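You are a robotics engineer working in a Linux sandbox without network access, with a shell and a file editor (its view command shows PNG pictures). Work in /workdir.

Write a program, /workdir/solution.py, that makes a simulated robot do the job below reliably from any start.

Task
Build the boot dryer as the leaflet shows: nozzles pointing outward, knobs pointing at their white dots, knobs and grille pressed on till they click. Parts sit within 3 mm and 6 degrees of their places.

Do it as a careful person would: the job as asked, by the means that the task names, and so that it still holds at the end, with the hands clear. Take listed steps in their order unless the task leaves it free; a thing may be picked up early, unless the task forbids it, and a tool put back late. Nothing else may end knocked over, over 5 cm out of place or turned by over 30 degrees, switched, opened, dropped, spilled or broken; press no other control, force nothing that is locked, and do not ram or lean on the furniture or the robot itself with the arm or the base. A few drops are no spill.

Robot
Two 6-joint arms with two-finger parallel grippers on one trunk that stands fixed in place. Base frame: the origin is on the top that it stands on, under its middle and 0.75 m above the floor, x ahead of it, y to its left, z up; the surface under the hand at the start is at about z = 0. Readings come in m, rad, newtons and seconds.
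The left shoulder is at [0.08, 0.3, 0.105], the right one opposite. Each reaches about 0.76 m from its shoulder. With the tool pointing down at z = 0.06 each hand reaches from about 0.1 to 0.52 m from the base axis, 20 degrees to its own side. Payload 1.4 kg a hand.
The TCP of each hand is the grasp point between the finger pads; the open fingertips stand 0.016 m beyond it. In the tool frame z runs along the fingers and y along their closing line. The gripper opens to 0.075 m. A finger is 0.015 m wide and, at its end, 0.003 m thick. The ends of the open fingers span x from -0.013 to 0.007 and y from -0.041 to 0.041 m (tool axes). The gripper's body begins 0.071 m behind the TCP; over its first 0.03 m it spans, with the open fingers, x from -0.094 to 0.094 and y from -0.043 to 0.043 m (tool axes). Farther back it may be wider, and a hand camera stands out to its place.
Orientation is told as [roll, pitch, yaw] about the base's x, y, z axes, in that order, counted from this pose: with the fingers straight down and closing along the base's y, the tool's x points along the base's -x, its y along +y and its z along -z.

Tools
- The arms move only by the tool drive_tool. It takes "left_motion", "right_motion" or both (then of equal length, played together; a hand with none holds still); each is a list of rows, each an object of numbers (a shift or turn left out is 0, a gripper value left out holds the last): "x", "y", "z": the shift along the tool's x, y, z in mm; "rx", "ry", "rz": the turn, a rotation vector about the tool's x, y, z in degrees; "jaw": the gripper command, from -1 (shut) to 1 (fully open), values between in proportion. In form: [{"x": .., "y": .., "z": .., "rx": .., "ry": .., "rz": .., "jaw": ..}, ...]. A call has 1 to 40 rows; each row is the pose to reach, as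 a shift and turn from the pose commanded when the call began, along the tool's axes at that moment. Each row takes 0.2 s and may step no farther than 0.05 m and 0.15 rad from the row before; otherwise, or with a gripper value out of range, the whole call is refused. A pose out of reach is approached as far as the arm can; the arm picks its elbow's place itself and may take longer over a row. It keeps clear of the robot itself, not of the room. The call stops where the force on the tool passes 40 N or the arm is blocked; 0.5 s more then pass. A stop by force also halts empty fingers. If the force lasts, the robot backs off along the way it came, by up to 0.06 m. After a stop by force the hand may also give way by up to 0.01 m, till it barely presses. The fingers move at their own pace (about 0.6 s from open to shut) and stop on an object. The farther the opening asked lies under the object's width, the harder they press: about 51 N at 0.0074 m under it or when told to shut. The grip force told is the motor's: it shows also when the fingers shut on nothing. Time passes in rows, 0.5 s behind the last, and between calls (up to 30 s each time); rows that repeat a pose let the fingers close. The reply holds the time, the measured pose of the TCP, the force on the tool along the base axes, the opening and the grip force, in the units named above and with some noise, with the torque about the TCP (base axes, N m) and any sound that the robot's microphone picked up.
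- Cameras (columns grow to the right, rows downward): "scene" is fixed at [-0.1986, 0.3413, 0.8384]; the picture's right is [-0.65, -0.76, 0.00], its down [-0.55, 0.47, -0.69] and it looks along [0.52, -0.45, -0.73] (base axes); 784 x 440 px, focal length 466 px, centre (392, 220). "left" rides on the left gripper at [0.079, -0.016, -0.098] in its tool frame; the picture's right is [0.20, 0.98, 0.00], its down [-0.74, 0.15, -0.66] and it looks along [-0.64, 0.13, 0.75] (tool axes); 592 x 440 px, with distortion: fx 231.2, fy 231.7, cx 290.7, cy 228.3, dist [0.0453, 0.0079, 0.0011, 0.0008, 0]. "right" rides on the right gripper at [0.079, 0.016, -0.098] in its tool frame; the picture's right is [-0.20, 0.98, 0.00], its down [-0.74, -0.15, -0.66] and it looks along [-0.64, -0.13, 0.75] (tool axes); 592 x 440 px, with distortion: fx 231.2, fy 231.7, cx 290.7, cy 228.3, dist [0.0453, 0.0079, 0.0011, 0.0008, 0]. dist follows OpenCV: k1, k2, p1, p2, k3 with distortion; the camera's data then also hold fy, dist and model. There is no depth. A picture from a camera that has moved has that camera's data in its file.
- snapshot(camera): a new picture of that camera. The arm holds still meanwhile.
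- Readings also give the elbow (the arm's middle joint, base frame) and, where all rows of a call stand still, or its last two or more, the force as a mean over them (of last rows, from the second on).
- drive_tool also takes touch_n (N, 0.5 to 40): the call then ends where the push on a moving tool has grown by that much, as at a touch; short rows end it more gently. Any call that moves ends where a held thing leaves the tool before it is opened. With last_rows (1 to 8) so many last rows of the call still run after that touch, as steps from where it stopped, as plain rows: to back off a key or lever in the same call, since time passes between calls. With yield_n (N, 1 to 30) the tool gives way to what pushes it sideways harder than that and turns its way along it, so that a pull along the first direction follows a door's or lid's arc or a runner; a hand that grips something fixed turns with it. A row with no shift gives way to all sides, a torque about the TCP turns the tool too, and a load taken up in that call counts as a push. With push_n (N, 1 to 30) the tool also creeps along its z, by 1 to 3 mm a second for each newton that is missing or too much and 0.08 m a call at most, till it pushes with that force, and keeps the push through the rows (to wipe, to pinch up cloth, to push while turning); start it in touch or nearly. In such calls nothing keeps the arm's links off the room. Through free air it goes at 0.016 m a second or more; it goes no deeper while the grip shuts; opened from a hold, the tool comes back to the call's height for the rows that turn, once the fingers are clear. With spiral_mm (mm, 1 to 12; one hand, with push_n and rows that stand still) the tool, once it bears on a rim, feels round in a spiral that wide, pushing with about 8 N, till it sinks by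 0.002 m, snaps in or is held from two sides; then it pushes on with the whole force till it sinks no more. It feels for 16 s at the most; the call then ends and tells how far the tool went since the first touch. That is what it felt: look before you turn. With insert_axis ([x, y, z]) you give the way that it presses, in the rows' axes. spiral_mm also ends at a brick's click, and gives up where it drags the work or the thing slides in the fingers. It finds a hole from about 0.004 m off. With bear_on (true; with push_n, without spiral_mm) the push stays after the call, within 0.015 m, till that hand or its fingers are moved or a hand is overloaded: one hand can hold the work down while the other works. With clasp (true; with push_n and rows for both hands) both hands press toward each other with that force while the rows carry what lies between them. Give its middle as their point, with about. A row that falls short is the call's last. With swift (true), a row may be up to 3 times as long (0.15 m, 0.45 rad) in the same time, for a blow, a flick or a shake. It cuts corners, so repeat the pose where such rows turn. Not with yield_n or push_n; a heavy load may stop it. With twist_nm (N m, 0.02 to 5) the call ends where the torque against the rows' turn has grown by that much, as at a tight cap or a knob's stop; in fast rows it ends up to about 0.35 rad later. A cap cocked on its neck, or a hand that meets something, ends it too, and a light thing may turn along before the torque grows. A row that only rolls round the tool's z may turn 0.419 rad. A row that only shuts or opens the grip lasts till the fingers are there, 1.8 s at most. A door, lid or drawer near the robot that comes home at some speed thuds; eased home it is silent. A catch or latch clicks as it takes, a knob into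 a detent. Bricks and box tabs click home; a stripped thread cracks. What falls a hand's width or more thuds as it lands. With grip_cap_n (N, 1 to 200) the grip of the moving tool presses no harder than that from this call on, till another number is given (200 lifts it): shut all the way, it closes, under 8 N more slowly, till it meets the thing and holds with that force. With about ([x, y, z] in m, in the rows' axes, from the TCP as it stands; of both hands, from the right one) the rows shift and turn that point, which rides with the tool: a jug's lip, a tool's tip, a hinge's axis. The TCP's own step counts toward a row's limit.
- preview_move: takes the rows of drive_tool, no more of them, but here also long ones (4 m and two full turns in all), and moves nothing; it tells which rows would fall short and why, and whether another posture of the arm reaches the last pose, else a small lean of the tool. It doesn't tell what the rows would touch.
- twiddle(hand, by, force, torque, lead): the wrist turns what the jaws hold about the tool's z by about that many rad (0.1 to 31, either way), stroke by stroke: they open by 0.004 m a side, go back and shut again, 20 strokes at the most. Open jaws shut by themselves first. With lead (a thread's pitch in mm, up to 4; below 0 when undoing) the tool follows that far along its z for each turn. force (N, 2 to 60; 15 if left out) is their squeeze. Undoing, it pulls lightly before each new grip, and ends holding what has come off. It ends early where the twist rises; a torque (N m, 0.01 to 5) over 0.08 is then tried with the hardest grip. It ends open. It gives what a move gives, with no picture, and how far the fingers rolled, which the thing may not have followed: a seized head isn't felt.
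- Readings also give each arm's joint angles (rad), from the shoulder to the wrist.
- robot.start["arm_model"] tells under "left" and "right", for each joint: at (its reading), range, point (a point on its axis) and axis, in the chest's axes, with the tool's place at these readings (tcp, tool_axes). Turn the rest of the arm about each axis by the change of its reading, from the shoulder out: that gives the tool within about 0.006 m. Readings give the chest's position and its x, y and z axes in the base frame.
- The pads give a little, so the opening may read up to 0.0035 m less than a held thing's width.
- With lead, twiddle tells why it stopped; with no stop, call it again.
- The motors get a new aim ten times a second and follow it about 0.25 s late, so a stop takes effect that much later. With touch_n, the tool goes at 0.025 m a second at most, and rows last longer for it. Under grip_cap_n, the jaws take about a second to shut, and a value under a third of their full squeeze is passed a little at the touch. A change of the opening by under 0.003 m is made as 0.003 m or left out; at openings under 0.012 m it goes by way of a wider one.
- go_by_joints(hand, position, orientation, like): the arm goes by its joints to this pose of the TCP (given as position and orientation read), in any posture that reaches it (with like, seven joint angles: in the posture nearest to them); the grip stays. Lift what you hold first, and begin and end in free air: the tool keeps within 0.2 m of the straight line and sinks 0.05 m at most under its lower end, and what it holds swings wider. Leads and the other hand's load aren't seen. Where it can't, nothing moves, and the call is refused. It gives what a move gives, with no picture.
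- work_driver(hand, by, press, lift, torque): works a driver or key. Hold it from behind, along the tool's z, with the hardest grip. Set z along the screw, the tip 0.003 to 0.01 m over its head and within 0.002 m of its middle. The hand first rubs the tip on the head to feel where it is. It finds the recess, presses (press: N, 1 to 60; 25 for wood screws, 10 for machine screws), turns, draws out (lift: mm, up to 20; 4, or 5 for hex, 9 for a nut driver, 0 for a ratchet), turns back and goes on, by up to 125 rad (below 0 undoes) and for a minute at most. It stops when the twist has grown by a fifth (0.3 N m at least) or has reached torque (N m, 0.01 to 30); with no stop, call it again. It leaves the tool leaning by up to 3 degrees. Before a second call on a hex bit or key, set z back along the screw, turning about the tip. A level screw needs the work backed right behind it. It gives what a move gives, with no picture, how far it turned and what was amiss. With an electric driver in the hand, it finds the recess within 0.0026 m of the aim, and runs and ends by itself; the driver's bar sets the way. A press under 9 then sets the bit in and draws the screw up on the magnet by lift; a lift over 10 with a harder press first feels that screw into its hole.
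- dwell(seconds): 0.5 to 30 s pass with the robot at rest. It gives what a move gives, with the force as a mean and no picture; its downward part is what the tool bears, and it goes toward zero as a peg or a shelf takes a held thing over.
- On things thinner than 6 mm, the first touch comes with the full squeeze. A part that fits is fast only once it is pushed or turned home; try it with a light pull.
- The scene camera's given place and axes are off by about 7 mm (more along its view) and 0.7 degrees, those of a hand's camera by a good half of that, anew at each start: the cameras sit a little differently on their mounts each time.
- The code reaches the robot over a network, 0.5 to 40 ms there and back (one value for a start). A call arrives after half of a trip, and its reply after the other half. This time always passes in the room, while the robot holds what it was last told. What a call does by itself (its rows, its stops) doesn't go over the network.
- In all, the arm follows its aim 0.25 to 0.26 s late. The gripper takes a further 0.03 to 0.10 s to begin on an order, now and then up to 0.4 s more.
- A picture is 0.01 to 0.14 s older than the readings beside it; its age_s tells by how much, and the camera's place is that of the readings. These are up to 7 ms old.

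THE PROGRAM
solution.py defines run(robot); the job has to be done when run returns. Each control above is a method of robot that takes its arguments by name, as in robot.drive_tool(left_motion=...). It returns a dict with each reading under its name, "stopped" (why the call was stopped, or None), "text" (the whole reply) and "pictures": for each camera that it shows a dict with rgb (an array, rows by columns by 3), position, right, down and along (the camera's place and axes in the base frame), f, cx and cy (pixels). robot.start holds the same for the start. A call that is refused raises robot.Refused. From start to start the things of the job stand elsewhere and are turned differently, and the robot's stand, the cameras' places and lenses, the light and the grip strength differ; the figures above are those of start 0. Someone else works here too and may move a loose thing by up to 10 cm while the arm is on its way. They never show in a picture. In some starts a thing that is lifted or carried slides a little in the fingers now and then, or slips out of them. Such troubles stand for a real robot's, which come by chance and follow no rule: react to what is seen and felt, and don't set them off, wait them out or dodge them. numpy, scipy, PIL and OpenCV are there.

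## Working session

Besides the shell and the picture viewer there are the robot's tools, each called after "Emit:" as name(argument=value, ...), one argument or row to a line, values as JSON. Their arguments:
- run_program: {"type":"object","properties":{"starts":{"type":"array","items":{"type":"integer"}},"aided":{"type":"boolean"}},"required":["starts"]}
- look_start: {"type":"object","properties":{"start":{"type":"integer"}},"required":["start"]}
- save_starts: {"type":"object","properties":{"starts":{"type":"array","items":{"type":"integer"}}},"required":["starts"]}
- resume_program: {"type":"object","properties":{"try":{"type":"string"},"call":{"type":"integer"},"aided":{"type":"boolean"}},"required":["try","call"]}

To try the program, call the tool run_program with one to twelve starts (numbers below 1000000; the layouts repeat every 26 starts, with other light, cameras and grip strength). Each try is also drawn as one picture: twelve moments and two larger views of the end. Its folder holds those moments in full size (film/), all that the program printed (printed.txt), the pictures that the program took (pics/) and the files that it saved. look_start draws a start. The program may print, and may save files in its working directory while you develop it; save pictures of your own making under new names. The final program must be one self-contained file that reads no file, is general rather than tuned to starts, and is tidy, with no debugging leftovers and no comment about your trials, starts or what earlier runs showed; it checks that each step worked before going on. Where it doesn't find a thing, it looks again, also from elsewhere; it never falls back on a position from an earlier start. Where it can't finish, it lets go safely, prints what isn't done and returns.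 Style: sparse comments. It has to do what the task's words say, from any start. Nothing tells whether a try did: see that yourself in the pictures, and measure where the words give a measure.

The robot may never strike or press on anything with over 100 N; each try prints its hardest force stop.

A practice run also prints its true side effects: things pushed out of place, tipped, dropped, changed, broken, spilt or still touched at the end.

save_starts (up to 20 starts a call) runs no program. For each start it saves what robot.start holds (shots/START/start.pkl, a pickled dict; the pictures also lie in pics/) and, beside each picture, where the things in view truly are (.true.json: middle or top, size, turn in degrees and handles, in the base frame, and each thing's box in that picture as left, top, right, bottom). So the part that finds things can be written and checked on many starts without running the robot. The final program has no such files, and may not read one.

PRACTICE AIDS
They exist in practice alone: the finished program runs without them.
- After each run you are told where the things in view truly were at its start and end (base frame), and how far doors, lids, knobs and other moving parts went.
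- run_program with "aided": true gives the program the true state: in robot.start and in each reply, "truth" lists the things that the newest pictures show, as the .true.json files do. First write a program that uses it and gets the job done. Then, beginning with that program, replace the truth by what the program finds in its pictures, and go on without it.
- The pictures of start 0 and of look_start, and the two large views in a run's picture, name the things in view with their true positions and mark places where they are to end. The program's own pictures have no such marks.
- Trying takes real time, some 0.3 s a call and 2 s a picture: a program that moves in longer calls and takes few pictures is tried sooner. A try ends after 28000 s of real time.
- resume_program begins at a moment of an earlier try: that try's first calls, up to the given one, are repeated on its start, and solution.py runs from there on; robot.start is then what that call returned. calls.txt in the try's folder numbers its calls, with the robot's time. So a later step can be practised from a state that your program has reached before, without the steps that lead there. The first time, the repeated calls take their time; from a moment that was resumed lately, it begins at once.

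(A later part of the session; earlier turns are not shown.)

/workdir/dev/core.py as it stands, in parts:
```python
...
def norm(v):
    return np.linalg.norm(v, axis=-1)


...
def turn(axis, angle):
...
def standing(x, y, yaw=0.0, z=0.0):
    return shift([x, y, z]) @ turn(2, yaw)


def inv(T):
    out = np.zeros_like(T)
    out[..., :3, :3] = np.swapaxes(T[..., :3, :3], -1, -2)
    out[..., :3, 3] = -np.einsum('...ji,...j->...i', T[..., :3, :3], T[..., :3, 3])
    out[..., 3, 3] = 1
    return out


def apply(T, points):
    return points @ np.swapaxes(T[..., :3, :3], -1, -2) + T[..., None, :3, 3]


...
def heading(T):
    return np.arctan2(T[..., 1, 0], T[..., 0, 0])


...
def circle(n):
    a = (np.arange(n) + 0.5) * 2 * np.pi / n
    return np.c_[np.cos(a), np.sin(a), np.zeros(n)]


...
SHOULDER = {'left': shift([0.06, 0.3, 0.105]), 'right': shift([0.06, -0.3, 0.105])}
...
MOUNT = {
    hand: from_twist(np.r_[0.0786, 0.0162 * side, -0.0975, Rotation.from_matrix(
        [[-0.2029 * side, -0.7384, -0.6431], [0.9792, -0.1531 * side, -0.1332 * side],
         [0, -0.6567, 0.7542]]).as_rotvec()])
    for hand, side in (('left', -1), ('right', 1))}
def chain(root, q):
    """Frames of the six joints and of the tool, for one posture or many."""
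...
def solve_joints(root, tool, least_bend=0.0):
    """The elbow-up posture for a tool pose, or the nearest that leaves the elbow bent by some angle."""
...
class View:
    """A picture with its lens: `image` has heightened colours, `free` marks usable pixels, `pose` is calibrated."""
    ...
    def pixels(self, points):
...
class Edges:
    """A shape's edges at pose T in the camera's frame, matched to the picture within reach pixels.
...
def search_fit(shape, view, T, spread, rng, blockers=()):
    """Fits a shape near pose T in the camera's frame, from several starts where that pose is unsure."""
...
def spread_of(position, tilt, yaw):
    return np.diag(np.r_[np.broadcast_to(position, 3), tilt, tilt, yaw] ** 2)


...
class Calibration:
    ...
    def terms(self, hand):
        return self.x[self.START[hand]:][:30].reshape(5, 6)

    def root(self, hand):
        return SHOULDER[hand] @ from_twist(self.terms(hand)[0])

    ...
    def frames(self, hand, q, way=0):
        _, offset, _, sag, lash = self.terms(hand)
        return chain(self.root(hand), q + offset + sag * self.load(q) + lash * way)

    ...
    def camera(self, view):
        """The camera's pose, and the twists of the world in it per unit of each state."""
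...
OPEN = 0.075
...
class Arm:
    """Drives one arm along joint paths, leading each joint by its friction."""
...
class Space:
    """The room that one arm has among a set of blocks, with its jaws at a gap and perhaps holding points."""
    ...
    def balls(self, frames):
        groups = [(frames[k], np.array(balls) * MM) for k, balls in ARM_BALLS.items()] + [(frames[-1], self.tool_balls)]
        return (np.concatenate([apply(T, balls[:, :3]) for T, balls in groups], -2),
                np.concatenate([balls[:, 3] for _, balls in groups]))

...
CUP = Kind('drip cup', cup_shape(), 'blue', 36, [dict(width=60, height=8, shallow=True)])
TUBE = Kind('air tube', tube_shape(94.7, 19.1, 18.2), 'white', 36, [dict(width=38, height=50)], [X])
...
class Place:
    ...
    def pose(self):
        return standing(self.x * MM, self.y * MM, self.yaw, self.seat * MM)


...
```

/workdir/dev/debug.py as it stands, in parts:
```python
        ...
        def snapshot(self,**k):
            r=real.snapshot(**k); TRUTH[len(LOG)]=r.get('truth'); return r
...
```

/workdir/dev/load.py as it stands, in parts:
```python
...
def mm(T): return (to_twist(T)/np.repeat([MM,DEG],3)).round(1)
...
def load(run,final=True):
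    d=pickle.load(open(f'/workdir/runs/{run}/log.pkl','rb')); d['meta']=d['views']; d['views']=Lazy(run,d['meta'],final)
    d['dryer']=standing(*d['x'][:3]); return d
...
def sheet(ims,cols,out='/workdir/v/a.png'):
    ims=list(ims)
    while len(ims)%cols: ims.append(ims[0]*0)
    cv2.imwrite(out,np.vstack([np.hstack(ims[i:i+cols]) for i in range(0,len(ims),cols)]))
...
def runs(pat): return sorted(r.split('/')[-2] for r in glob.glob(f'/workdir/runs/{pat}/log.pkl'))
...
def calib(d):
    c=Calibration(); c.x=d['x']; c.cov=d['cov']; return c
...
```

```bash
cd /workdir/dev; head -150 ../runs/040_start227/debug.txt | cut -c1-200 | grep -v "settle\|press\|nudge"; python3 - <<'EOF'
from load import *
np.set_printoptions(precision=1,suppress=True,linewidth=170)
for r in ('040_start227','028_start123','040_start233'):
    d=load(r); c=calib(d); print(r, c.x[:9]*1000)
    for h in ('left','right'): print(h); print(c.terms(h)*1000)
EOF
```

```text
/workdir/runs/040_start227 []
    sight 0 right True [-12.3  97.4  -3.5  -0.4   1.   -6.1] 0.66 368
    sight 1 right True [13.1 -1.4  3.8  0.1 -0.3 -0.5] 0.7 434
    sight 2 right True [ 0.7 -2.7 -1.  -0.2  0.3 -0.1] 0.66 525
    sight 3 right True [ 2.2  1.1  3.4  0.4  0.1 -0. ] 0.67 497
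    sight 4 right True [ 3.   1.3  0.1  0.1 -0.3 -0.2] 0.67 577
    sight 5 right True [ 0.6 -0.3 -0.1  0.  -0.1 -0.1] 0.65 412
    sight 6 right True [-0.  -0.6 -0.5 -0.   0.2 -0.1] 0.7 557
    sight 7 right True [ 0.6  0.9  0.4  0.2 -0.1 -0. ] 0.75 486
    sight 8 left True [-15.8   1.9 -27.5   0.8   6.   -1. ] 0.59 464
    sight 9 left True [ 8.1 -2.5  7.9 -1.  -0.4 -0. ] 0.66 494
    sight 10 left True [ 2.4 -0.2 -3.   0.2  0.   0.3] 0.66 497
    sight 11 left True [-1.9  2.8 -0.2  0.4 -0.2 -0.1] 0.63 435
    sight 12 left True [ 2.5 -0.7  2.1  0.2 -0.7 -0.1] 0.66 460
    sight 13 left True [ 2.3 -1.4  0.7 -0.4 -0.1  0.1] 0.62 570
    sight 14 left True [-0.3 -0.8 -0.6 -0.1  0.1 -0.1] 0.73 349
    sight 15 left True [-2.3 -2.9  1.8 -0.8  0.4 -0.1] 0.6 566
    sight 16 scene True [-6.  -7.1  4.6 -0.2 -0.3 -1.2] 0.58 189
128s detect: missing [] doubtful 1476 views [0, 1, 2, 3, 4, 5, 6, 7, 8, 9, 10, 11, 12, 13, 14, 15, 16, 17, 18, 19, 20, 21, 22, 23, 24, 25, 26] [('shoe nozzle', [311.0, -176.0, 0.0], 0), ('air tube', [
128s CARRY cedar block left place from [ 168. -131.] to [97.  0.] yaw 90 tilt 30 w 14 score 76 keep 17 wall 103
    measure 28 approach cedar block [-0.9  1.2 -1.8 -0.1  0.  -0. ] 0.67 70
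    measure 28 review air tube [-0.9  1.5 -0.8  0.   0.  -0. ] 0.8 127
    measure 28 review timer knob [ 0.5  1.4 -1.   0.  -0.  -0.9] 0.86 61
    measure 29 approach cedar block [ 0.1  2.   1.3 -0.   0.  -0.1] 0.63 70
    grasp gap -1.0 force 52.4
    held 30 True [ 0.4 -0.1  0.5  0.3  0.4 -0.9] 0.64 39
    held 31 True [ 0.7 -0.1  0.3 -0.1 -0.5  0.4] 0.82 38
    sight 31 left True [ 1.2  0.7  0.   0.3 -0.2  0.2] 0.66 267
    enter False miss [ -2.2   1.  -21.6]
!! 181:jam ceda
    held 32 True [-0.   0.  -0.5 -0.1 -0.1  0. ] 0.81 40
    sight 32 left True [-1.3 -2.3  1.  -0.2  0.1 -0.1] 0.68 267
    enter True miss [ -0.2   0.6 -15.9]
    home True miss [-0.1  0.7 -0.5]
    sight 33 left True [ 0.2  0.5 -0.2  0.  -0.1  0.1] 0.69 275
    measure 33 inspect cedar block [ 0.6  0.  -0.6 -0.   0.1 -0.1] 0.82 34
    inspect cedar block [ 0.6  0.  -0.6 -0.   0.1 -0.1] sound True
202s CARRY filter left place from [360. 568.] to [30.  0.] yaw -90 tilt 6 w 6 score 81 keep 17 wall 159
    measure 35 approach filter [-0.5 -0.3  2.5  0.  -0.1  0.4] 0.81 121
    measure 35 review extension [ 0.7 -1.6  2.   0.2 -0.   0. ] 0.63 119
    measure 36 approach filter [ 0.4 -0.2  0.5  0.  -0.1  0.1] 0.79 118
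    grasp gap -1.1 force 53.3
    held 37 True [ 0.7  0.2  0.1  0.1 -0.6 -0.4] 0.79 77
    held 38 True [-0.4 -0.   0.4  0.   0.3  0.3] 0.9 77
    sight 38 left True [ 1.   0.7 -0.6  0.1 -0.4  0.1] 0.66 245
    enter False miss [ -1.1   1.6 -18.3]
!! 247:jam filt
    held 39 True [ 0.4  0.1  0.   0.  -0.2  0.7] 0.89 76
    sight 39 left True [-0.2 -0.   0.3  0.1 -0.1 -0.1] 0.68 248
    enter True miss [ -0.3   0.  -11.7]
    home True miss [-0.1  0.3 -1.3]
    sight 40 left True [-0.1 -0.2  0.  -0.1 -0.2 -0. ] 0.61 277
    measure 40 inspect filter [ 0.2  0.2  0.5  0.  -0.1 -0.4] 0.82 94
    inspect filter [-0.2 -0.2  0.5  0.1  0.  -0.4] sound True
264s CARRY grille left place from [299. 308.] to [30.  0.] yaw -130 tilt 18 w 60 score 82 keep 17 wall 210
    measure 42 approach grille [ 0.1 -5.2  0.7  0.1  0.1 -0. ] 0.86 212
    measure 42 review boot nozzle [-0.6 -1.   0.5  0.  -0.  -0.1] 0.47 85
    measure 43 approach grille [ 0.6 -0.2  0.7  0.1  0.  -0. ] 0.86 212
    grasp gap -1.8 force 53.1
    held 44 True [-0.5  0.3 -0.4  0.3  0.  -0. ] 0.92 190
    held 45 True [ 0.1 -0.4  0.2 -0.2  0.1  0. ] 0.94 189
    sight 45 left True [-0.1  0.5  0.   0.1 -0.1 -0. ] 0.51 180
    enter True miss [ 0.2  0.5 -2. ]
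      text ['heard: snap']
    home True miss [ 0.8 -0.4  1.2]
    sight 46 left True [-0.9 -0.1 -1.2  0.1 -0.  -0.2] 0.6 219
    measure 46 inspect grille [ 0.7 -0.1 -0.8 -0.   0.1  0. ] 0.95 188
    inspect grille [-0.5 -0.5 -0.8  0.1  0.1  0. ] sound True
319s CARRY heat knob left place from [359. -93.] to [-38.   0.] yaw 90 tilt 18 w 29 score 72 keep 17 wall 259
    measure 48 approach heat knob [-0.3 15.  -1.2  0.  -0.  -0.9] 0.58 52
    measure 48 review shoe nozzle [-12.7   3.3  -7.   -0.1   0.1   4.1] 0.61 76
!! 324:replan heat knob
324s CARRY heat knob left place from [351. -80.] to [-38.   0.] yaw 90 tilt 12 w 29 score 68 keep 17 wall 264
!! 329:F the arm was held up@approach
329s CARRY heat knob left place from [351. -80.] to [-38.   0.] yaw 90 tilt 24 w 29 score 65 keep 17 wall 267
    measure 51 approach heat knob [ -0.5 -22.5   2.   -0.    0.    2.4] 0.75 49
    measure 51 review shoe nozzle NONE 0.13 70
!! 332:replan heat knob
332s CARRY heat knob left place from [ 362. -100.] to [-38.   0.] yaw 90 tilt 18 w 29 score 79 keep 17 wall 271
    measure 53 approach heat knob [ 2.1  0.1  1.  -0.   0.   1.6] 0.78 61
    measure 53 review shoe nozzle NONE 0.11 71
    measure 54 approach heat knob [-1.   6.1 -2.2  0.  -0.  -0.4] 0.76 60
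    grasp gap -1.6 force 52.8
    held 55 True [ 0.5  0.9  0.  -0.6  0.1  0.1] 0.82 37
    held 56 True [ 0.1  0.6  0.5 -0.1  0.1  0.1] 0.77 36
    sight 56 left True [ 0.4  0.2  0.2  0.2 -0.1 -0. ] 0.67 268
    enter True miss [ 0.2  0.1 -2. ]
      text ['heard: snap']
    home True miss [ 0.4 -0.4 -0.9]
    sight 57 left True [ 0.5  0.7 -0.   0.1 -0.1  0. ] 0.7 275
    measure 57 inspect heat knob [ 0.5  0.9  1.3 -0.   0.  -0. ] 0.86 61
    inspect heat knob [ 0.5  0.9  1.3 -0.   0.  -0. ] sound True
368s CARRY timer knob right place from [ 241. -160.] to [-92.   0.] yaw 90 tilt 12 w 34 score 83 keep 17 wall 304
    measure 59 approach timer knob [-0.2 -2.1  0.3  0.   0.   0. ] 0.85 61
    measure 59 review shoe nozzle [13.8 -2.7  5.   0.1  0.  -3.7] 0.86 82
    measure 59 review drip cup [ 0.4 -0.6 -0.4  0.   0.  -0. ] 0.89 192
    measure 60 approach timer knob [ 0.6  0.6  0.2  0.   0.  -0.3] 0.84 60
    grasp gap -1.5 force 53.7
    held 61 True [ 0.  -0.3 -0.  -0.   0.  -0.2] 0.83 42
    held 62 True [ 0.1  0.2  0.3 -0.   0.   0.5] 0.59 41
    sight 62 right True [ 1.1 -0.6 -0.2  0.  -0.1 -0.1] 0.65 276
    enter True miss [ 0.5 -0.6 -2.1]
      text ['heard: snap']
    home True miss [ 0.7 -0.3 -0.4]
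    sight 63 right True [ 0.4  0.   0.2  0.  -0.1  0. ] 0.69 300
    measure 63 inspect timer knob [-0.3  0.1  0.4  0.  -0.   0.3] 0.46 47
    inspect timer knob [-0.3  0.1  0.4  0.  -0.   0.3] sound True
421s CARRY drip cup left place from [ 91. 524.] to [-68.  85.] yaw 0 tilt 0 w 60 score 81 keep 17 wall 354
    measure 65 approach drip cup [ 4.3 -0.6  2.  -0.  -0.1 -0. ] 0.92 192
    measure 66 approach drip cup [-0.9  1.6 -0.   0.  -0.1  0. ] 0.91 192
    grasp gap -2.5 force 52.6
    held 67 True [-0.3  1.  -0.4  0.3  0.  -0. ] 0.63 164
    held 68 True [-0.4  0.2  0.6  0.1  0.2 -0. ] 0.76 163
    sight 68 left True [-0.2  0.8  0.2  0.1  0.   0. ] 0.65 230
040_start227 [ 299.6   93.9 -136.9   -0.1   -1.7    4.    -1.8   -7.2   -7.3]
left
[[-19.4   7.8   0.    2.4 -14.4   0. ]
 [  0.4  -0.9   0.  -87.5  40.4 -23.9]
 [ -1.4  -0.8  -0.2  -1.   -2.4  -0.4]
 [  0.    1.    0.5   2.8  -4.4   0. ]
 [ -1.6  -0.   -0.7  -1.   -0.8   0.6]]
right
[[ -5.1   1.2  -1.6   2.3 -11.6  -0.3]
 [ -4.8   4.6  -0.3 -15.5  -0.2  16.3]
 [  1.8  -3.1  -1.3   5.1   2.4   0.7]
 [  0.    0.5   0.    3.2  -4.3   0. ]
 [ -3.1  -0.5  -0.1  -0.6  -2.3  -1.4]]
028_start123 [ 300.    92.6 -133.    -0.1    1.8   -2.5   -4.7    2.     2.5]
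left
[[-21.5   5.5  -1.5   2.6 -14.4   0.4]
 [  6.2   5.6 -12.4 -79.1  40.7 -21.6]
 [  1.2   1.4   6.6 -10.1   0.6  -0.6]
 [  0.    0.5   0.7   0.1  -4.5   0. ]
 [ -2.3   0.1  -0.3  -1.3  -1.9   1. ]]
right
[[ -1.5  -0.8  -0.8   3.6 -13.2  -0.1]
 [ -1.3   2.   15.5 -24.1  -1.2  15.8]
 [ -2.1  -3.2  -1.2  -1.6   0.2   0.6]
 [  0.    0.7  -0.9   4.2  -4.9   0. ]
 [ -3.   -0.8   0.1  -0.8  -1.7  -1.2]]
040_start233 [284.  -80.1  54.6  -2.8   3.1   5.7  -8.1 -10.   13.9]
left
[[  3.8  -1.6  -4.4   0.2  -1.2  -0.4]
 [ -5.7  -2.  -14.5  36.3 -30.   -8.2]
 [  2.8   1.4  -3.6   4.8  -4.3  -0.2]
 [  0.    0.6  -0.1   3.   -1.4   0. ]
 [ -3.1  -0.9   0.1  -0.4  -0.7  -1.2]]
right
[[ -1.8   1.6  -0.1   1.6 -18.6   0.2]
 [  3.3   9.    6.  -19.6   5.8 -65.5]
 [ -0.   -2.5   1.2  -2.1  -3.5  -1.4]
 [  0.    0.8   0.7   3.2  -3.7   0. ]
 [ -2.8  -0.4  -0.1  -0.6  -1.3  -1. ]]
```

```bash
cd /workdir/dev; python3 - <<'EOF'
from load import *
import json
np.set_printoptions(precision=2,suppress=True,linewidth=170)
r='040_start227'; d=load(r)
js=sorted(glob.glob(f'/workdir/runs/{r}/pics/*.json'))[3:]
print(len(js),len(d['meta']))
for i in (9,15,28,35,42,48,51,53,54,55,65,83,89,95,100,106):
    e=d['meta'][i]; T=chain(SHOULDER[e['camera']],e['q'])[-1]@MOUNT[e['camera']]
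    m=[m for m in d['moves'] if m['t']<=e['t']+1e-6 and m['hand']==e['camera']][-1]
    print(i,e['camera'],e['q'],mm(inv(T)@e['read']),json.load(open(js[i])).get('age_s'),'lead',solve_joints(SHOULDER[e['camera']],m['aim'])-m['q'],m['n'],m['adrift'])
EOF
```

```text
108 108
9 left [-1.34  0.06  1.7   1.34 -0.63 -1.32] [ 0.4  0.   0.5 -0.1 -0.1 -0. ] 0.04 lead [-0.    0.02 -0.02 -0.   -0.02 -0.02] 11 False
15 left [ 0.47 -0.74  2.09  1.44  0.48  0.86] [ 0.6  0.2  0.3 -0.1  0.  -0. ] 0.039 lead [ 0.01 -0.01  0.02  0.01  0.02  0.02] 15 False
28 left [-1.2   0.34  1.42  1.    0.25  0.52] [ 0.4 -0.  -0.6  0.   0.1  0.1] 0.024 lead [-0.    0.01 -0.01 -0.01  0.    0.01] 2 False
35 left [ 0.72  0.64  0.93  1.52 -0.13 -0.86] [-0.6  0.3 -0.   0.1  0.  -0.1] 0.028 lead [ 0.01  0.01 -0.01  0.   -0.01 -0.  ] 2 False
42 left [-0.11  0.02  1.76  1.52 -0.33 -1.84] [-0.8  0.1  0.2  0.  -0.  -0.1] 0.05 lead [ 0.   -0.01  0.01  0.01 -0.01 -0.01] 2 False
48 left [-0.88  0.93  0.44  1.53  0.07  0.33] [ 0.8 -0.  -0.3  0.   0.1  0. ] 0.046 lead [-0.   -0.02  0.02 -0.01  0.01  0.01] 2 False
51 left [-0.8   0.77  0.75  1.47  0.3   0.91] [ 0.4 -0.7 -0.4  0.1  0.  -0.1] 0.027 lead [ 0.   -0.02 -0.01  0.01  0.02  0.02] 4 False
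53 left [-0.88  0.9   0.5   1.5   0.06  0.3 ] [ 0.5  0.3 -0.2 -0.1  0.1 -0. ] 0.052 lead [ 0.   -0.01 -0.01  0.    0.01 -0.  ] 2 False
54 left [-0.89  0.9   0.75  1.25  0.05  0.27] [ 0.4  0.1 -0.1 -0.   0.1  0. ] 0.047 lead [-0.    0.02  0.01 -0.01 -0.01 -0.01] 10 False
55 left [-0.89  0.92  0.76  1.25  0.05  0.27] [ 0.5  0.1 -0.3  0.   0.1 -0.1] 0.034 lead [-0.    0.   -0.02  0.01  0.   -0.  ] 8 False
65 left [ 1.15 -0.24  2.    1.49 -0.04  1.87] [ 0.6  0.   0.1 -0.1  0.  -0. ] 0.027 lead [ 0.    0.01  0.01  0.   -0.01  0.01] 2 False
83 left [0.17 0.82 0.61 1.37 0.03 0.19] [ 0.3  0.6  0.4 -0.3  0.  -0. ] 0.041 lead [ 0.01  0.02  0.01 -0.01  0.    0.01] 15 False
89 left [0.17 0.81 0.62 1.35 0.03 0.18] [ 0.5  0.2  0.5 -0.1 -0.  -0. ] 0.046 lead [-0.01  0.02  0.01  0.01  0.01  0.01] 10 False
95 left [0.16 0.94 0.46 1.54 0.01 0.18] [-0.2 -0.6  1.4  0.1  0.1 -0. ] 0.047 lead [-0.   -0.01 -0.   -0.01 -0.01 -0.01] 8 False
100 left [ 0.13  0.83  0.59  1.36 -0.13 -0.17] [-0.   0.3  0.5 -0.3  0.1 -0.2] 0.023 lead [-0.01  0.02  0.02 -0.01 -0.01 -0.02] 10 False
106 left [0.17 0.81 0.62 1.36 0.03 0.18] [ 0.1  1.1  0.5 -0.2 -0.  -0.1] 0.026 lead [-0.01  0.03  0.   -0.01  0.01  0.01] 9 False
```

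```bash
cd /workdir/dev; python3 - <<'EOF'
from load import *
r='040_start227'; d=load(r,final=False)
ims=[]; rng=np.random.default_rng(0)
things=[(CUP,standing(.569,.389)),(TUBE,standing(.603,.483)),(TUBE,standing(.478,.415))]
for i in (83,89,95,100,106,86):
    v=d['views'][i]; im=(255*(v.rgb[...,::-1]/255.)**0.75).astype('u1').copy()
    for k,P in things:
        T=inv(v.pose)@P
        e=Edges(v,k.shape,T,2)
        for p in e.uv: cv2.circle(im,(int(p[0]*4),int(p[1]*4)),3,(0,0,255),-1,cv2.LINE_AA,2)
        f=search_fit(k.shape,v,T,spread_of(0.012,0.03,0.01),rng)
        print(i,k.name,mm(inv(P)@v.pose@f.pose),round(f.share,2))
    im=im[::-1,::-1].copy(); cv2.putText(im,str(i),(3,14),0,0.5,(0,255,255),1); ims.append(im)
sheet(ims,2)
EOF
```

```text
83 drip cup [-5.8 -1.  -9.9 -0.3  1.9 -0.1] 0.89
83 air tube [ -5.1  -1.  -12.2  -0.6   2.4   0. ] 0.79
83 air tube [-5.9 -0.2 -6.3  0.2  1.7  0. ] 0.76
89 drip cup [-2.8 -1.9 -6.6 -0.2  1.3  0. ] 0.89
89 air tube [-1.9 -2.2 -8.4 -0.6  1.8 -0.1] 0.78
89 air tube [-2.7 -1.  -3.8  0.2  0.9  0. ] 0.74
95 drip cup [-34.7  -7.1 -41.5  -1.4   7.3   0.1] 0.89
95 air tube [-34.9  -7.3 -48.2  -1.5   7.7   0.2] 0.77
95 air tube [ -7.8  12.1 -47.1   2.3   1.2  -0. ] 0.19
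100 drip cup [ -9.4  -2.4 -13.   -0.2   2.6  -0. ] 0.87
100 air tube [ -9.1  -2.7 -15.   -0.6   2.8   0.1] 0.74
100 air tube [-18.   -3.2  -7.9   0.3   2.8  -0. ] 0.75
106 drip cup [ -9.1  -2.9 -13.5  -0.4   2.4  -0.1] 0.89
106 air tube [ -8.3  -3.  -16.3  -0.7   3.    0. ] 0.77
106 air tube [  3.6 -36.9  21.2  -0.1   1.8  -0. ] 0.3
86 drip cup [ 2.5 -1.7 -0.6  0.   0.7  0. ] 0.85
86 air tube [ 3.4 -2.1 -0.4 -0.2  0.4 -0. ] 0.8
86 air tube [ 1.6 -1.1  0.8  0.1  0.1 -0. ] 0.79
```

View /workdir/v/a.png

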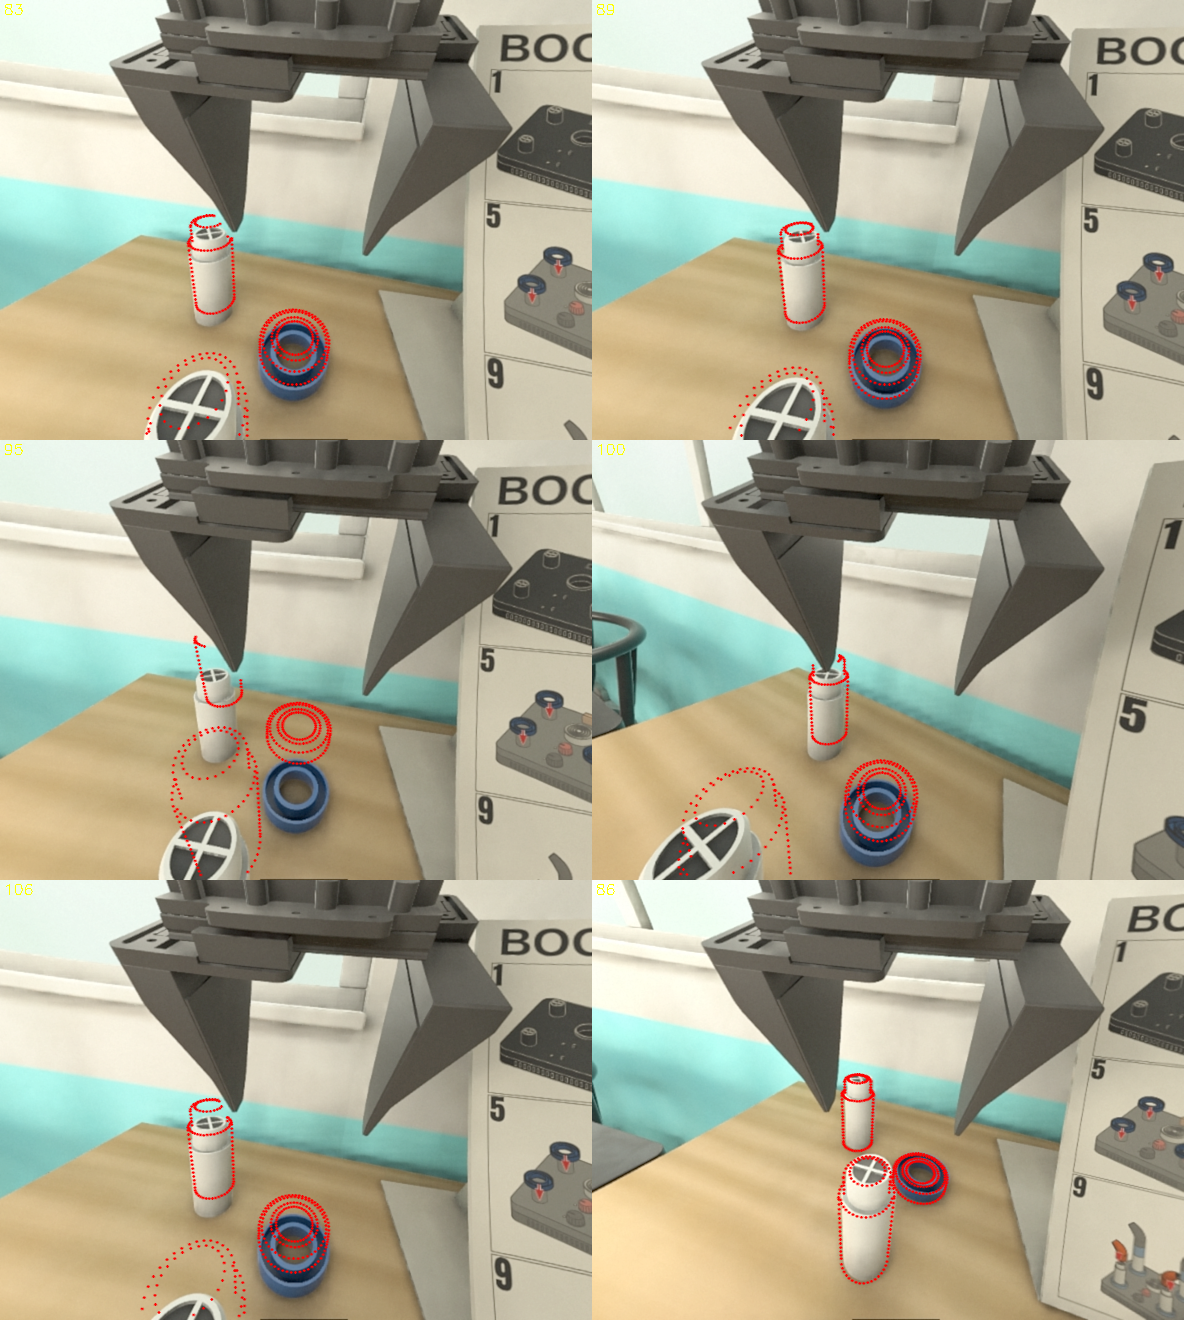

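```bash
cd /workdir/dev; python3 - <<'EOF'
from load import *
np.set_printoptions(precision=2,suppress=True,linewidth=200)
r='040_start227'; d=load(r,final=False); c=calib(d)
for m in d['moves']:
    if 548<m['t']<603 or 319<m['t']<342: print(round(m['t'],1),m['hand'],m['q'],solve_joints(SHOULDER[m['hand']],m['aim'])-m['q'],m['F'],m['M'],m['n'],m['who'],m['stopped'])
ims=[]
for i,j in ((84,83),(96,95),(101,100),(49,48)):
    v=d['views'][i]; im=v.rgb[...,::-1].copy(); print(i,v.camera,d['meta'][i]['t'],d['meta'][j]['t'])
    sp=Space(c,'left',[],OPEN); ce,ra=sp.balls(c.frames('left',d['meta'][j]['q']))
    im=cv2.resize(im,None,fx=2,fy=2,interpolation=cv2.INTER_CUBIC)
    seen=apply(inv(v.pose),ce)
    for p,z,rr in zip(v.pixels(seen),seen[:,2],ra): cv2.circle(im,(int(p[0]*2),int(p[1]*2)),int(2*rr*v.focal[0]/z),(0,0,255),1)
    ims.append(im[100:650,300:950])
sheet(ims,2)
EOF
```

```text
319.3 left [-0.64  0.2   1.61  1.14 -0.03  0.04] [-0.   -0.03 -0.01  0.   -0.    0.  ] [-1.0, -0.1, -2.1] [-0.04, -0.01, -0.01] 9 command None
323.4 left [-0.88  0.92  0.46  1.53  0.07  0.33] [-0.   -0.01 -0.   -0.    0.01  0.01] [2.8, -2.4, 1.5] [0.05, 0.03, 0.03] 9 command None
324.5 left [-0.88  0.93  0.44  1.53  0.07  0.33] [-0.   -0.02  0.02 -0.01  0.01  0.01] [2.6, -2.6, 1.0] [0.05, -0.02, 0.01] 2 jaws None
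327.2 left [-0.89  0.95  0.43  1.54  0.07  0.52] [-0.   -0.05  0.06 -0.04  0.    0.01] [0.5, -1.4, 0.9] [0.0, -0.05, 0.01] 3 command None
328.9 left [-0.89  0.89  0.52  1.48  0.07  0.52] [ 0.    0.01 -0.03  0.02  0.    0.01] [-2.2, 1.8, -1.6] [0.0, -0.01, 0.03] 2 command None
331.9 left [-0.8   0.77  0.75  1.47  0.3   0.91] [ 0.   -0.02 -0.01  0.01  0.02  0.02] [1.0, -0.5, 0.9] [0.04, -0.02, -0.02] 4 command None
335.7 left [-0.88  0.92  0.43  1.54  0.06  0.3 ] [-0.    0.    0.03 -0.02 -0.01 -0.01] [0.6, -0.8, 1.6] [0.0, 0.06, -0.04] 8 command None
337.5 left [-0.88  0.9   0.5   1.5   0.06  0.3 ] [ 0.   -0.01 -0.01  0.    0.01 -0.  ] [-1.9, 1.7, -1.4] [0.0, -0.08, 0.02] 2 command None
340.8 left [-0.89  0.9   0.75  1.25  0.05  0.27] [-0.    0.02  0.01 -0.01 -0.01 -0.01] [0.1, -0.9, 1.5] [-0.01, 0.04, -0.03] 10 command None
548.9 right [ 0.61  0.5   1.45  1.16 -0.2   1.77] [-0.    0.   -0.    0.    0.01 -0.  ] [-0.7, -0.1, -0.3] [0.01, 0.0, 0.03] 2 jaws None
551.0 right [ 0.59  0.5   1.27  1.37 -0.2   1.75] [-0.01 -0.   -0.02  0.02  0.   -0.01] [-1.8, -0.9, -1.4] [0.01, 0.0, -0.06] 8 command None
556.2 right [-0.01 -0.71  1.75  1.16 -0.   -0.  ] [ 0.   -0.    0.01 -0.02  0.01 -0.01] [0.4, 0.9, 1.8] [0.04, 0.05, 0.02] 17 command None
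559.8 left [0.17 0.82 0.61 1.37 0.03 0.19] [ 0.01  0.02  0.01 -0.01  0.    0.01] [-1.1, 0.1, 0.2] [0.0, 0.01, 0.04] 15 command None
563.2 left [-0.07  0.57  1.    1.43 -0.19 -0.46] [ 0.   -0.02 -0.02  0.01 -0.01 -0.02] [-1.2, 0.3, -2.0] [0.0, -0.03, 0.0] 5 command None
564.9 left [ 0.22  0.56  1.01  1.29 -0.01  0.11] [-0.    0.01  0.01 -0.02  0.01  0.01] [-0.7, -1.1, 0.6] [0.03, 0.02, 0.04] 5 command None
567.3 left [ 0.22  0.24  1.5   1.19 -0.23 -0.49] [ 0.01 -0.02  0.01 -0.01 -0.01 -0.01] [3.1, -0.3, 1.4] [-0.01, 0.04, -0.06] 9 command None
570.9 left [0.17 0.81 0.62 1.35 0.03 0.18] [-0.01  0.02  0.01  0.01  0.01  0.01] [0.8, 0.3, 0.9] [-0.01, -0.02, 0.03] 10 command None
575.5 left [0.05 0.17 1.54 1.44 0.21 1.23] [-0.01 -0.02  0.01  0.01  0.01  0.01] [1.9, 0.9, 1.4] [0.03, 0.01, -0.01] 13 command None
579.4 left [ 0.17  0.61  0.86  1.42 -0.13 -0.21] [ 0.01  0.02 -0.02 -0.01 -0.01 -0.01] [-4.0, -0.3, -2.2] [-0.04, 0.07, -0.07] 16 command None
581.7 left [0.43 0.49 1.08 1.36 0.13 0.51] [ 0.   -0.03  0.02 -0.01  0.01  0.01] [3.3, 0.5, 1.5] [0.0, 0.04, 0.01] 8 command None
584.8 left [0.16 0.94 0.46 1.54 0.01 0.18] [-0.   -0.01 -0.   -0.01 -0.01 -0.01] [3.0, 0.6, 1.1] [0.01, 0.0, -0.03] 8 command None
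586.6 left [0.16 0.94 0.44 1.53 0.   0.18] [-0.   -0.04  0.04 -0.02 -0.   -0.01] [3.8, 0.8, 0.4] [-0.04, 0.0, -0.02] 3 command None
589.5 left [ 0.02  0.18  1.48  1.36 -0.18 -0.49] [-0.01 -0.01 -0.03  0.02 -0.01 -0.02] [0.4, -1.0, -1.3] [-0.05, 0.0, -0.02] 9 command None
591.2 left [ 0.02  0.18  1.43  1.39 -0.18 -0.5 ] [-0.   -0.01 -0.01  0.01 -0.01 -0.01] [-0.2, 1.0, 0.5] [-0.03, -0.03, -0.05] 2 command None
594.1 left [0.02 0.18 1.36 1.42 0.09 0.42] [ 0.   -0.01 -0.02  0.01  0.01  0.01] [-0.1, 0.0, -1.8] [0.04, -0.04, 0.0] 11 command None
595.8 left [ 0.22  0.25  1.45  1.43 -0.01  0.29] [ 0.    0.01  0.01  0.   -0.01 -0.01] [0.2, 0.9, 0.8] [-0.01, -0.04, -0.02] 5 command None
599.5 left [ 0.13  0.83  0.59  1.36 -0.13 -0.17] [-0.01  0.02  0.02 -0.01 -0.01 -0.02] [-0.1, 0.4, 0.5] [0.01, 0.03, -0.02] 10 command None
84 scene 559.8 559.8
96 scene 586.6 584.8
101 scene 599.5 599.5
49 scene 324.5 324.5
```

View /workdir/v/a.png

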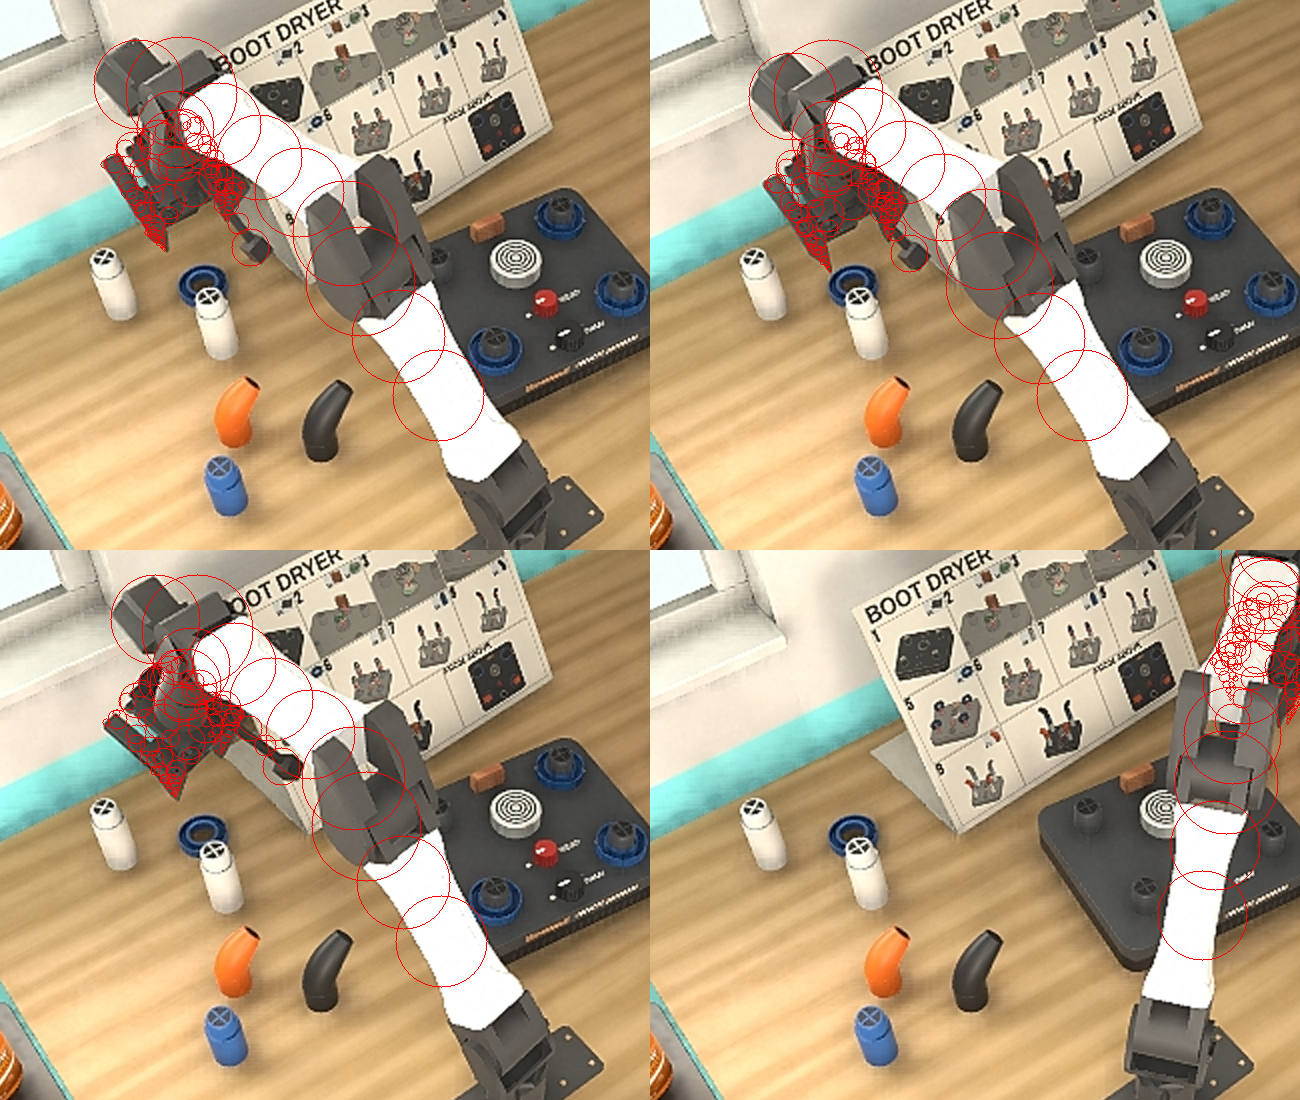

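```bash
cd /workdir/dev; python3 - <<'EOF'
from load import *
import re
np.set_printoptions(precision=3,suppress=True,linewidth=200)
r='040_start227'; d=load(r,final=False); c=calib(d); rng=np.random.default_rng(0)
for i in (83,89,95,100,106,86):
    v=d['views'][i]; P=standing(.5700,.3880)
    f=search_fit(CUP.shape,v,inv(v.pose)@P,spread_of(0.012,0.03,0.001),rng)
    seen=v.pose@f.pose; seen=seen@turn(2,-heading(seen))
    cam=P@inv(seen)@v.pose
    q=solve_joints(c.root('left'),cam@inv(v.mount)); q0=solve_joints(c.root('left'),v.pose@inv(v.mount))
    print(i,v.q,q-q0)
rows=[]
for r in runs('02[89]*')+runs('03[0-7]*')+runs('040*'):
    meta=pickle.load(open(f'/workdir/runs/{r}/log.pkl','rb'))['views']
    for l in open(f'/workdir/runs/{r}/debug.txt'):
        if 'CARRY' in l: first='reseat' not in l
        m=re.match(r'\s+measure (\d+) approach (.*?) \[(.*?)\]',l)
        if m and first:
            first=False; v=np.array(m.group(3).split(),float); q=meta[int(m.group(1))]['q']
            rows.append((q[2],q[3],v[2],norm(v[:2]),r,m.group(1),m.group(2)))
for x in sorted(rows)[:45]: print(np.array(x[:4]),*x[4:])
print(len(rows))
EOF
```

```text
83 [0.173 0.821 0.611 1.373 0.032 0.186] [-0.002 -0.036  0.035 -0.034 -0.    -0.002]
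89 [0.169 0.81  0.62  1.349 0.03  0.178] [ 0.001 -0.029  0.032 -0.026  0.002  0.001]
95 [0.162 0.938 0.464 1.542 0.012 0.181] [-0.002  0.04  -0.227  0.058 -0.003  0.001]
100 [ 0.129  0.826  0.592  1.36  -0.13  -0.173] [ 0.002 -0.034  0.023 -0.034  0.003  0.001]
106 [0.17  0.812 0.621 1.357 0.031 0.179] [ 0.    -0.022 -0.002 -0.019 -0.     0.   ]
86 [ 0.218  0.56   1.011  1.289 -0.009  0.107] [ 0.005 -0.033  0.055 -0.035  0.005  0.003]
[0.403 1.404 0.4   1.552] 032_start152 86 drip cup
[0.426 1.512 0.1   8.857] 037_start181 82 drip cup
[0.434 1.349 0.3   0.632] 032_start152 71 drip cup
[0.438 1.368 2.6   1.221] 028_start126 71 drip cup
[ 0.44   1.533 -1.2   15.003] 040_start227 48 heat knob
[ 0.451  1.546 -1.2    1.304] 028_start128 124 air tube
[0.462 1.544 0.3   0.762] 028_start128 134 air tube
[ 0.469  1.518  2.2   10.06 ] 028_start120 99 drip cup
[ 0.471  1.54  -0.6   13.043] 040_start233 70 drip cup
[ 0.489  1.482 -0.2    1.044] 028_start124 118 drip cup
[0.501 1.5   1.    2.102] 040_start227 53 heat knob
[ 0.519  1.507 -0.2    1.077] 028_start108 46 heat knob
[ 0.521  1.502 -0.1    9.848] 028_start124 116 drip cup
[ 0.522  1.508 -1.4    1.5  ] 037_start167 108 drip cup
[ 0.548  1.401 -0.1    0.316] 028_start118 109 air tube
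[ 0.55   1.403 -0.7    1.612] 040_start226 135 extension
[0.573 1.458 0.2   7.43 ] 028_start125 41 grille
[0.573 1.449 0.3   3.178] 032_start138 164 shoe nozzle
[ 0.591  1.508 -0.4    5.924] 032_start127 42 grille
[ 0.591  1.427 -0.8   11.356] 028_start128 41 grille
[  0.592   1.36  -12.6    10.794] 040_start227 100 drip cup
[  0.611   1.373 -10.6     7.131] 040_start227 83 drip cup
[0.619 1.227 0.6   2.707] 028_start126 77 drip cup
[ 0.62   1.349 -6.7    3.89 ] 040_start227 89 drip cup
[  0.621   1.357 -13.     10.881] 040_start227 106 drip cup
[0.629 1.519 1.3   1.253] 037_start166 43 filter
[ 0.629  1.237 -0.2    0.762] 032_start138 125 boot nozzle
[0.635 1.534 0.8   1.204] 028_start123 28 cedar block
[0.638 1.509 0.2   0.854] 037_start157 72 drip cup
[ 0.642  1.503 -0.2    3.65 ] 032_start150 71 drip cup
[0.647 1.509 0.1   1.208] 032_start132 83 drip cup
[ 0.648  1.521 -0.1    1.836] 040_start233 89 drip cup
[ 0.651  1.363 -1.7    6.201] 028_start123 85 drip cup
[0.652 1.529 0.5   2.163] 037_start156 71 drip cup
[0.653 0.925 0.    0.539] 028_start124 202 boot nozzle
[ 0.659  1.504 -1.4    6.736] 028_start129 46 grille
[0.66  1.324 0.3   2.14 ] 040_start233 115 air tube
[ 0.661  1.497 -1.     4.531] 040_start233 46 grille
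[ 0.664  0.926 -0.6    0.922] 032_start150 150 boot nozzle
[0.664 1.532 0.1   0.9  ] 032_start141 99 air tube
[ 0.666  1.505 -1.3    1.389] 037_start181 46 grille
[0.678 1.518 0.5   0.224] 028_start108 28 cedar block
[ 0.69   1.376 -0.6    5.442] 037_start180 40 grille
[ 0.692  1.517 -0.4    1.   ] 037_start167 114 air tube
[ 0.697  1.504 -0.9    2.335] 037_start166 49 grille
812
```

```bash
cd /workdir; grep -n " 58[0-9]\.[0-9] s" runs/040_start227/calls.txt; cat > solution.py <<'EOF'
import pickle
def run(robot):
    out=[robot.start]
    for k in range(3):
        out.append(robot.snapshot(camera='left'))
    for k in range(3):
        out.append(robot.dwell(seconds=0.5))
        out.append(robot.snapshot(camera='left'))
    pickle.dump(out,open('out.pkl','wb'))
EOF
```

```text
402:402 581.7 s drive_tool
403:403 581.7 s snapshot
404:404 582.2 s snapshot
405:405 584.8 s drive_tool
406:406 584.9 s snapshot
407:407 586.6 s drive_tool
408:408 586.6 s snapshot
409:409 589.5 s drive_tool
```

Emit:
resume_program(
  try="040_start227",
  call=405,
)

```text
start 227: the program ran to its end; ended at 588 s after 9 calls; force stops 0; side effects: none; picture: runs/041_start227/film.png
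truly, at the start (base frame, m): boot dryer base middle [0.299, 0.093, 0.042], turned -98.0 degrees; dryer air filter middle [0.36, 0.566, 0.014], turned -88.0 degrees; cedar scent block middle [0.169, -0.131, 0.023], turned -100.0 degrees; drip cup middle [0.569, 0.388, 0.007], turned 152.0 degrees; long air tube middle [0.478, 0.414, 0.048], turned 2.0 degrees; shoe nozzle middle [0.362, 0.454, 0.04], turned -89.0 degrees; drip cup middle [0.229, -0.268, 0.007], turned 33.0 degrees; long air tube middle [0.448, -0.293, 0.048], turned 131.0 degrees; shoe nozzle middle [0.319, -0.185, 0.04], turned -53.0 degrees; drip cup middle [0.09, 0.521, 0.007], turned -90.0 degrees; long air tube middle [0.603, 0.482, 0.048], turned -53.0 degrees; short extension tube middle [0.289, 0.513, 0.036], turned -79.0 degrees; boot nozzle middle [0.286, 0.383, 0.048], turned -90.0 degrees; drip cup middle [0.164, -0.379, 0.007], turned 147.0 degrees; long air tube middle [0.098, -0.121, 0.048], turned -33.0 degrees; short extension tube middle [0.313, -0.289, 0.036], turned 178.0 degrees
truly, at the end (base frame, m): boot dryer base middle [0.299, 0.093, 0.042], turned -98.0 degrees; cedar scent block middle [0.395, 0.08, 0.051], turned -97.0 degrees; drip cup middle [0.569, 0.388, 0.007], turned 152.0 degrees; long air tube middle [0.478, 0.414, 0.048], turned 2.0 degrees; shoe nozzle middle [0.362, 0.454, 0.04], turned -89.0 degrees; drip cup middle [0.22, 0.017, 0.057], turned 45.0 degrees; long air tube middle [0.448, -0.293, 0.048], turned 131.0 degrees; shoe nozzle middle [0.319, -0.185, 0.04], turned -53.0 degrees; drip cup middle [0.243, 0.186, 0.057], turned -97.0 degrees; long air tube middle [0.603, 0.482, 0.048], turned -53.0 degrees; short extension tube middle [0.289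, 0.513, 0.036], turned -79.0 degrees; boot nozzle middle [0.286, 0.383, 0.048], turned -90.0 degrees; drip cup middle [0.355, -0.001, 0.057], turned 50.0 degrees; long air tube middle [0.098, -0.121, 0.048], turned -33.0 degrees; short extension tube middle [0.313, -0.289, 0.036], turned 178.0 degrees; boot nozzle middle [0.496, -0.374, 0.048], turned -22.0 degrees
```

```bash
cd /workdir/dev; python3 - <<'EOF'
from load import *
np.set_printoptions(precision=3,suppress=True,linewidth=200)
d=load('040_start227',final=False); c=calib(d); rng=np.random.default_rng(0)
out=pickle.load(open('/workdir/runs/041_start227/out.pkl','rb'))
for o in out:
    line=f"{o['t']:.2f} {np.array(o['left_joint angles'])} {np.array(o['left_position'])}"
    p=o.get('pictures',{}).get('left')
    if p:
        v=View('left',p); a=Arm(SimpleNamespace(start=o),'left',c); v.q,v.way=a.q,0; v.pose=c.camera(v)[0]; P=standing(.570,.388)
        f=search_fit(CUP.shape,v,inv(v.pose)@P,spread_of(0.02,0.05,0.001),rng)
        line+=f" age {p.get('age_s')} {mm(inv(P)@v.pose@f.pose)} {f.share:.2f}"
    print(line)
print(out[0]['text'])
EOF
```

```text
584.80 [-0.162  0.939  0.     0.463  1.541  1.56  -0.18 ] [0.522 0.382 0.117]Traceback (most recent call last):
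  File "<stdin>", line 6, in <module>
KeyError: 't'
```

```bash
cd /workdir/dev; python3 - <<'EOF'
from load import *
np.set_printoptions(precision=3,suppress=True,linewidth=200)
d=load('040_start227',final=False); c=calib(d); rng=np.random.default_rng(0)
out=pickle.load(open('/workdir/runs/041_start227/out.pkl','rb'))
print(out[1].keys(), out[1]['text'][:300])
for o in out:
    line=''
    if 't' in o: last=o; line=f"{o['t']:.2f} {np.array(o['left_joint angles'])} {np.array(o['left_position'])}"
    p=o.get('pictures',{}).get('left')
    if p:
        v=View('left',p); a=Arm(SimpleNamespace(start=last),'left',c); v.q,v.way=a.q,0; v.pose=c.camera(v)[0]; P=standing(.570,.388)
        f=search_fit(CUP.shape,v,inv(v.pose)@P,spread_of(0.02,0.05,0.001),rng)
        line+=f" age {p.get('age_s')} {mm(inv(P)@v.pose@f.pose)} {f.share:.2f} {np.array(p['position'])}"
    print(line)
EOF
```

```text
dict_keys(['stopped', 'text', 'taken', 'pictures']) taken
584.80 [-0.162  0.939  0.     0.463  1.541  1.56  -0.18 ] [0.522 0.382 0.117]
 age 0.047 [-35.8  -6.7 -41.5  -1.4   7.5  -0.4] 0.88 [0.426 0.365 0.196]
 age 0.04 [-36.7  -6.9 -40.7  -1.3   7.5   0.6] 0.89 [0.427 0.365 0.194]
 age 0.024 [-37.1  -7.  -39.1  -1.3   7.6  -0.5] 0.89 [0.427 0.365 0.194]
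586.00 [-0.161  0.948  0.     0.461  1.531  1.56  -0.178] [0.525 0.382 0.114]
 age 0.045 [ -7.   -1.4 -12.   -0.4   2.8  -0.2] 0.88 [0.429 0.365 0.193]
587.10 [-0.161  0.948  0.     0.468  1.531  1.56  -0.178] [0.524 0.382 0.112]
 age 0.047 [ 8.1  1.3  3.5  0.1  0.3 -0. ] 0.87 [0.429 0.365 0.192]
588.20 [-0.161  0.948  0.     0.469  1.531  1.56  -0.178] [0.524 0.382 0.112]
 age 0.025 [ 8.3  1.2  3.2 -0.2  0.4  0.1] 0.87 [0.429 0.365 0.192]
```

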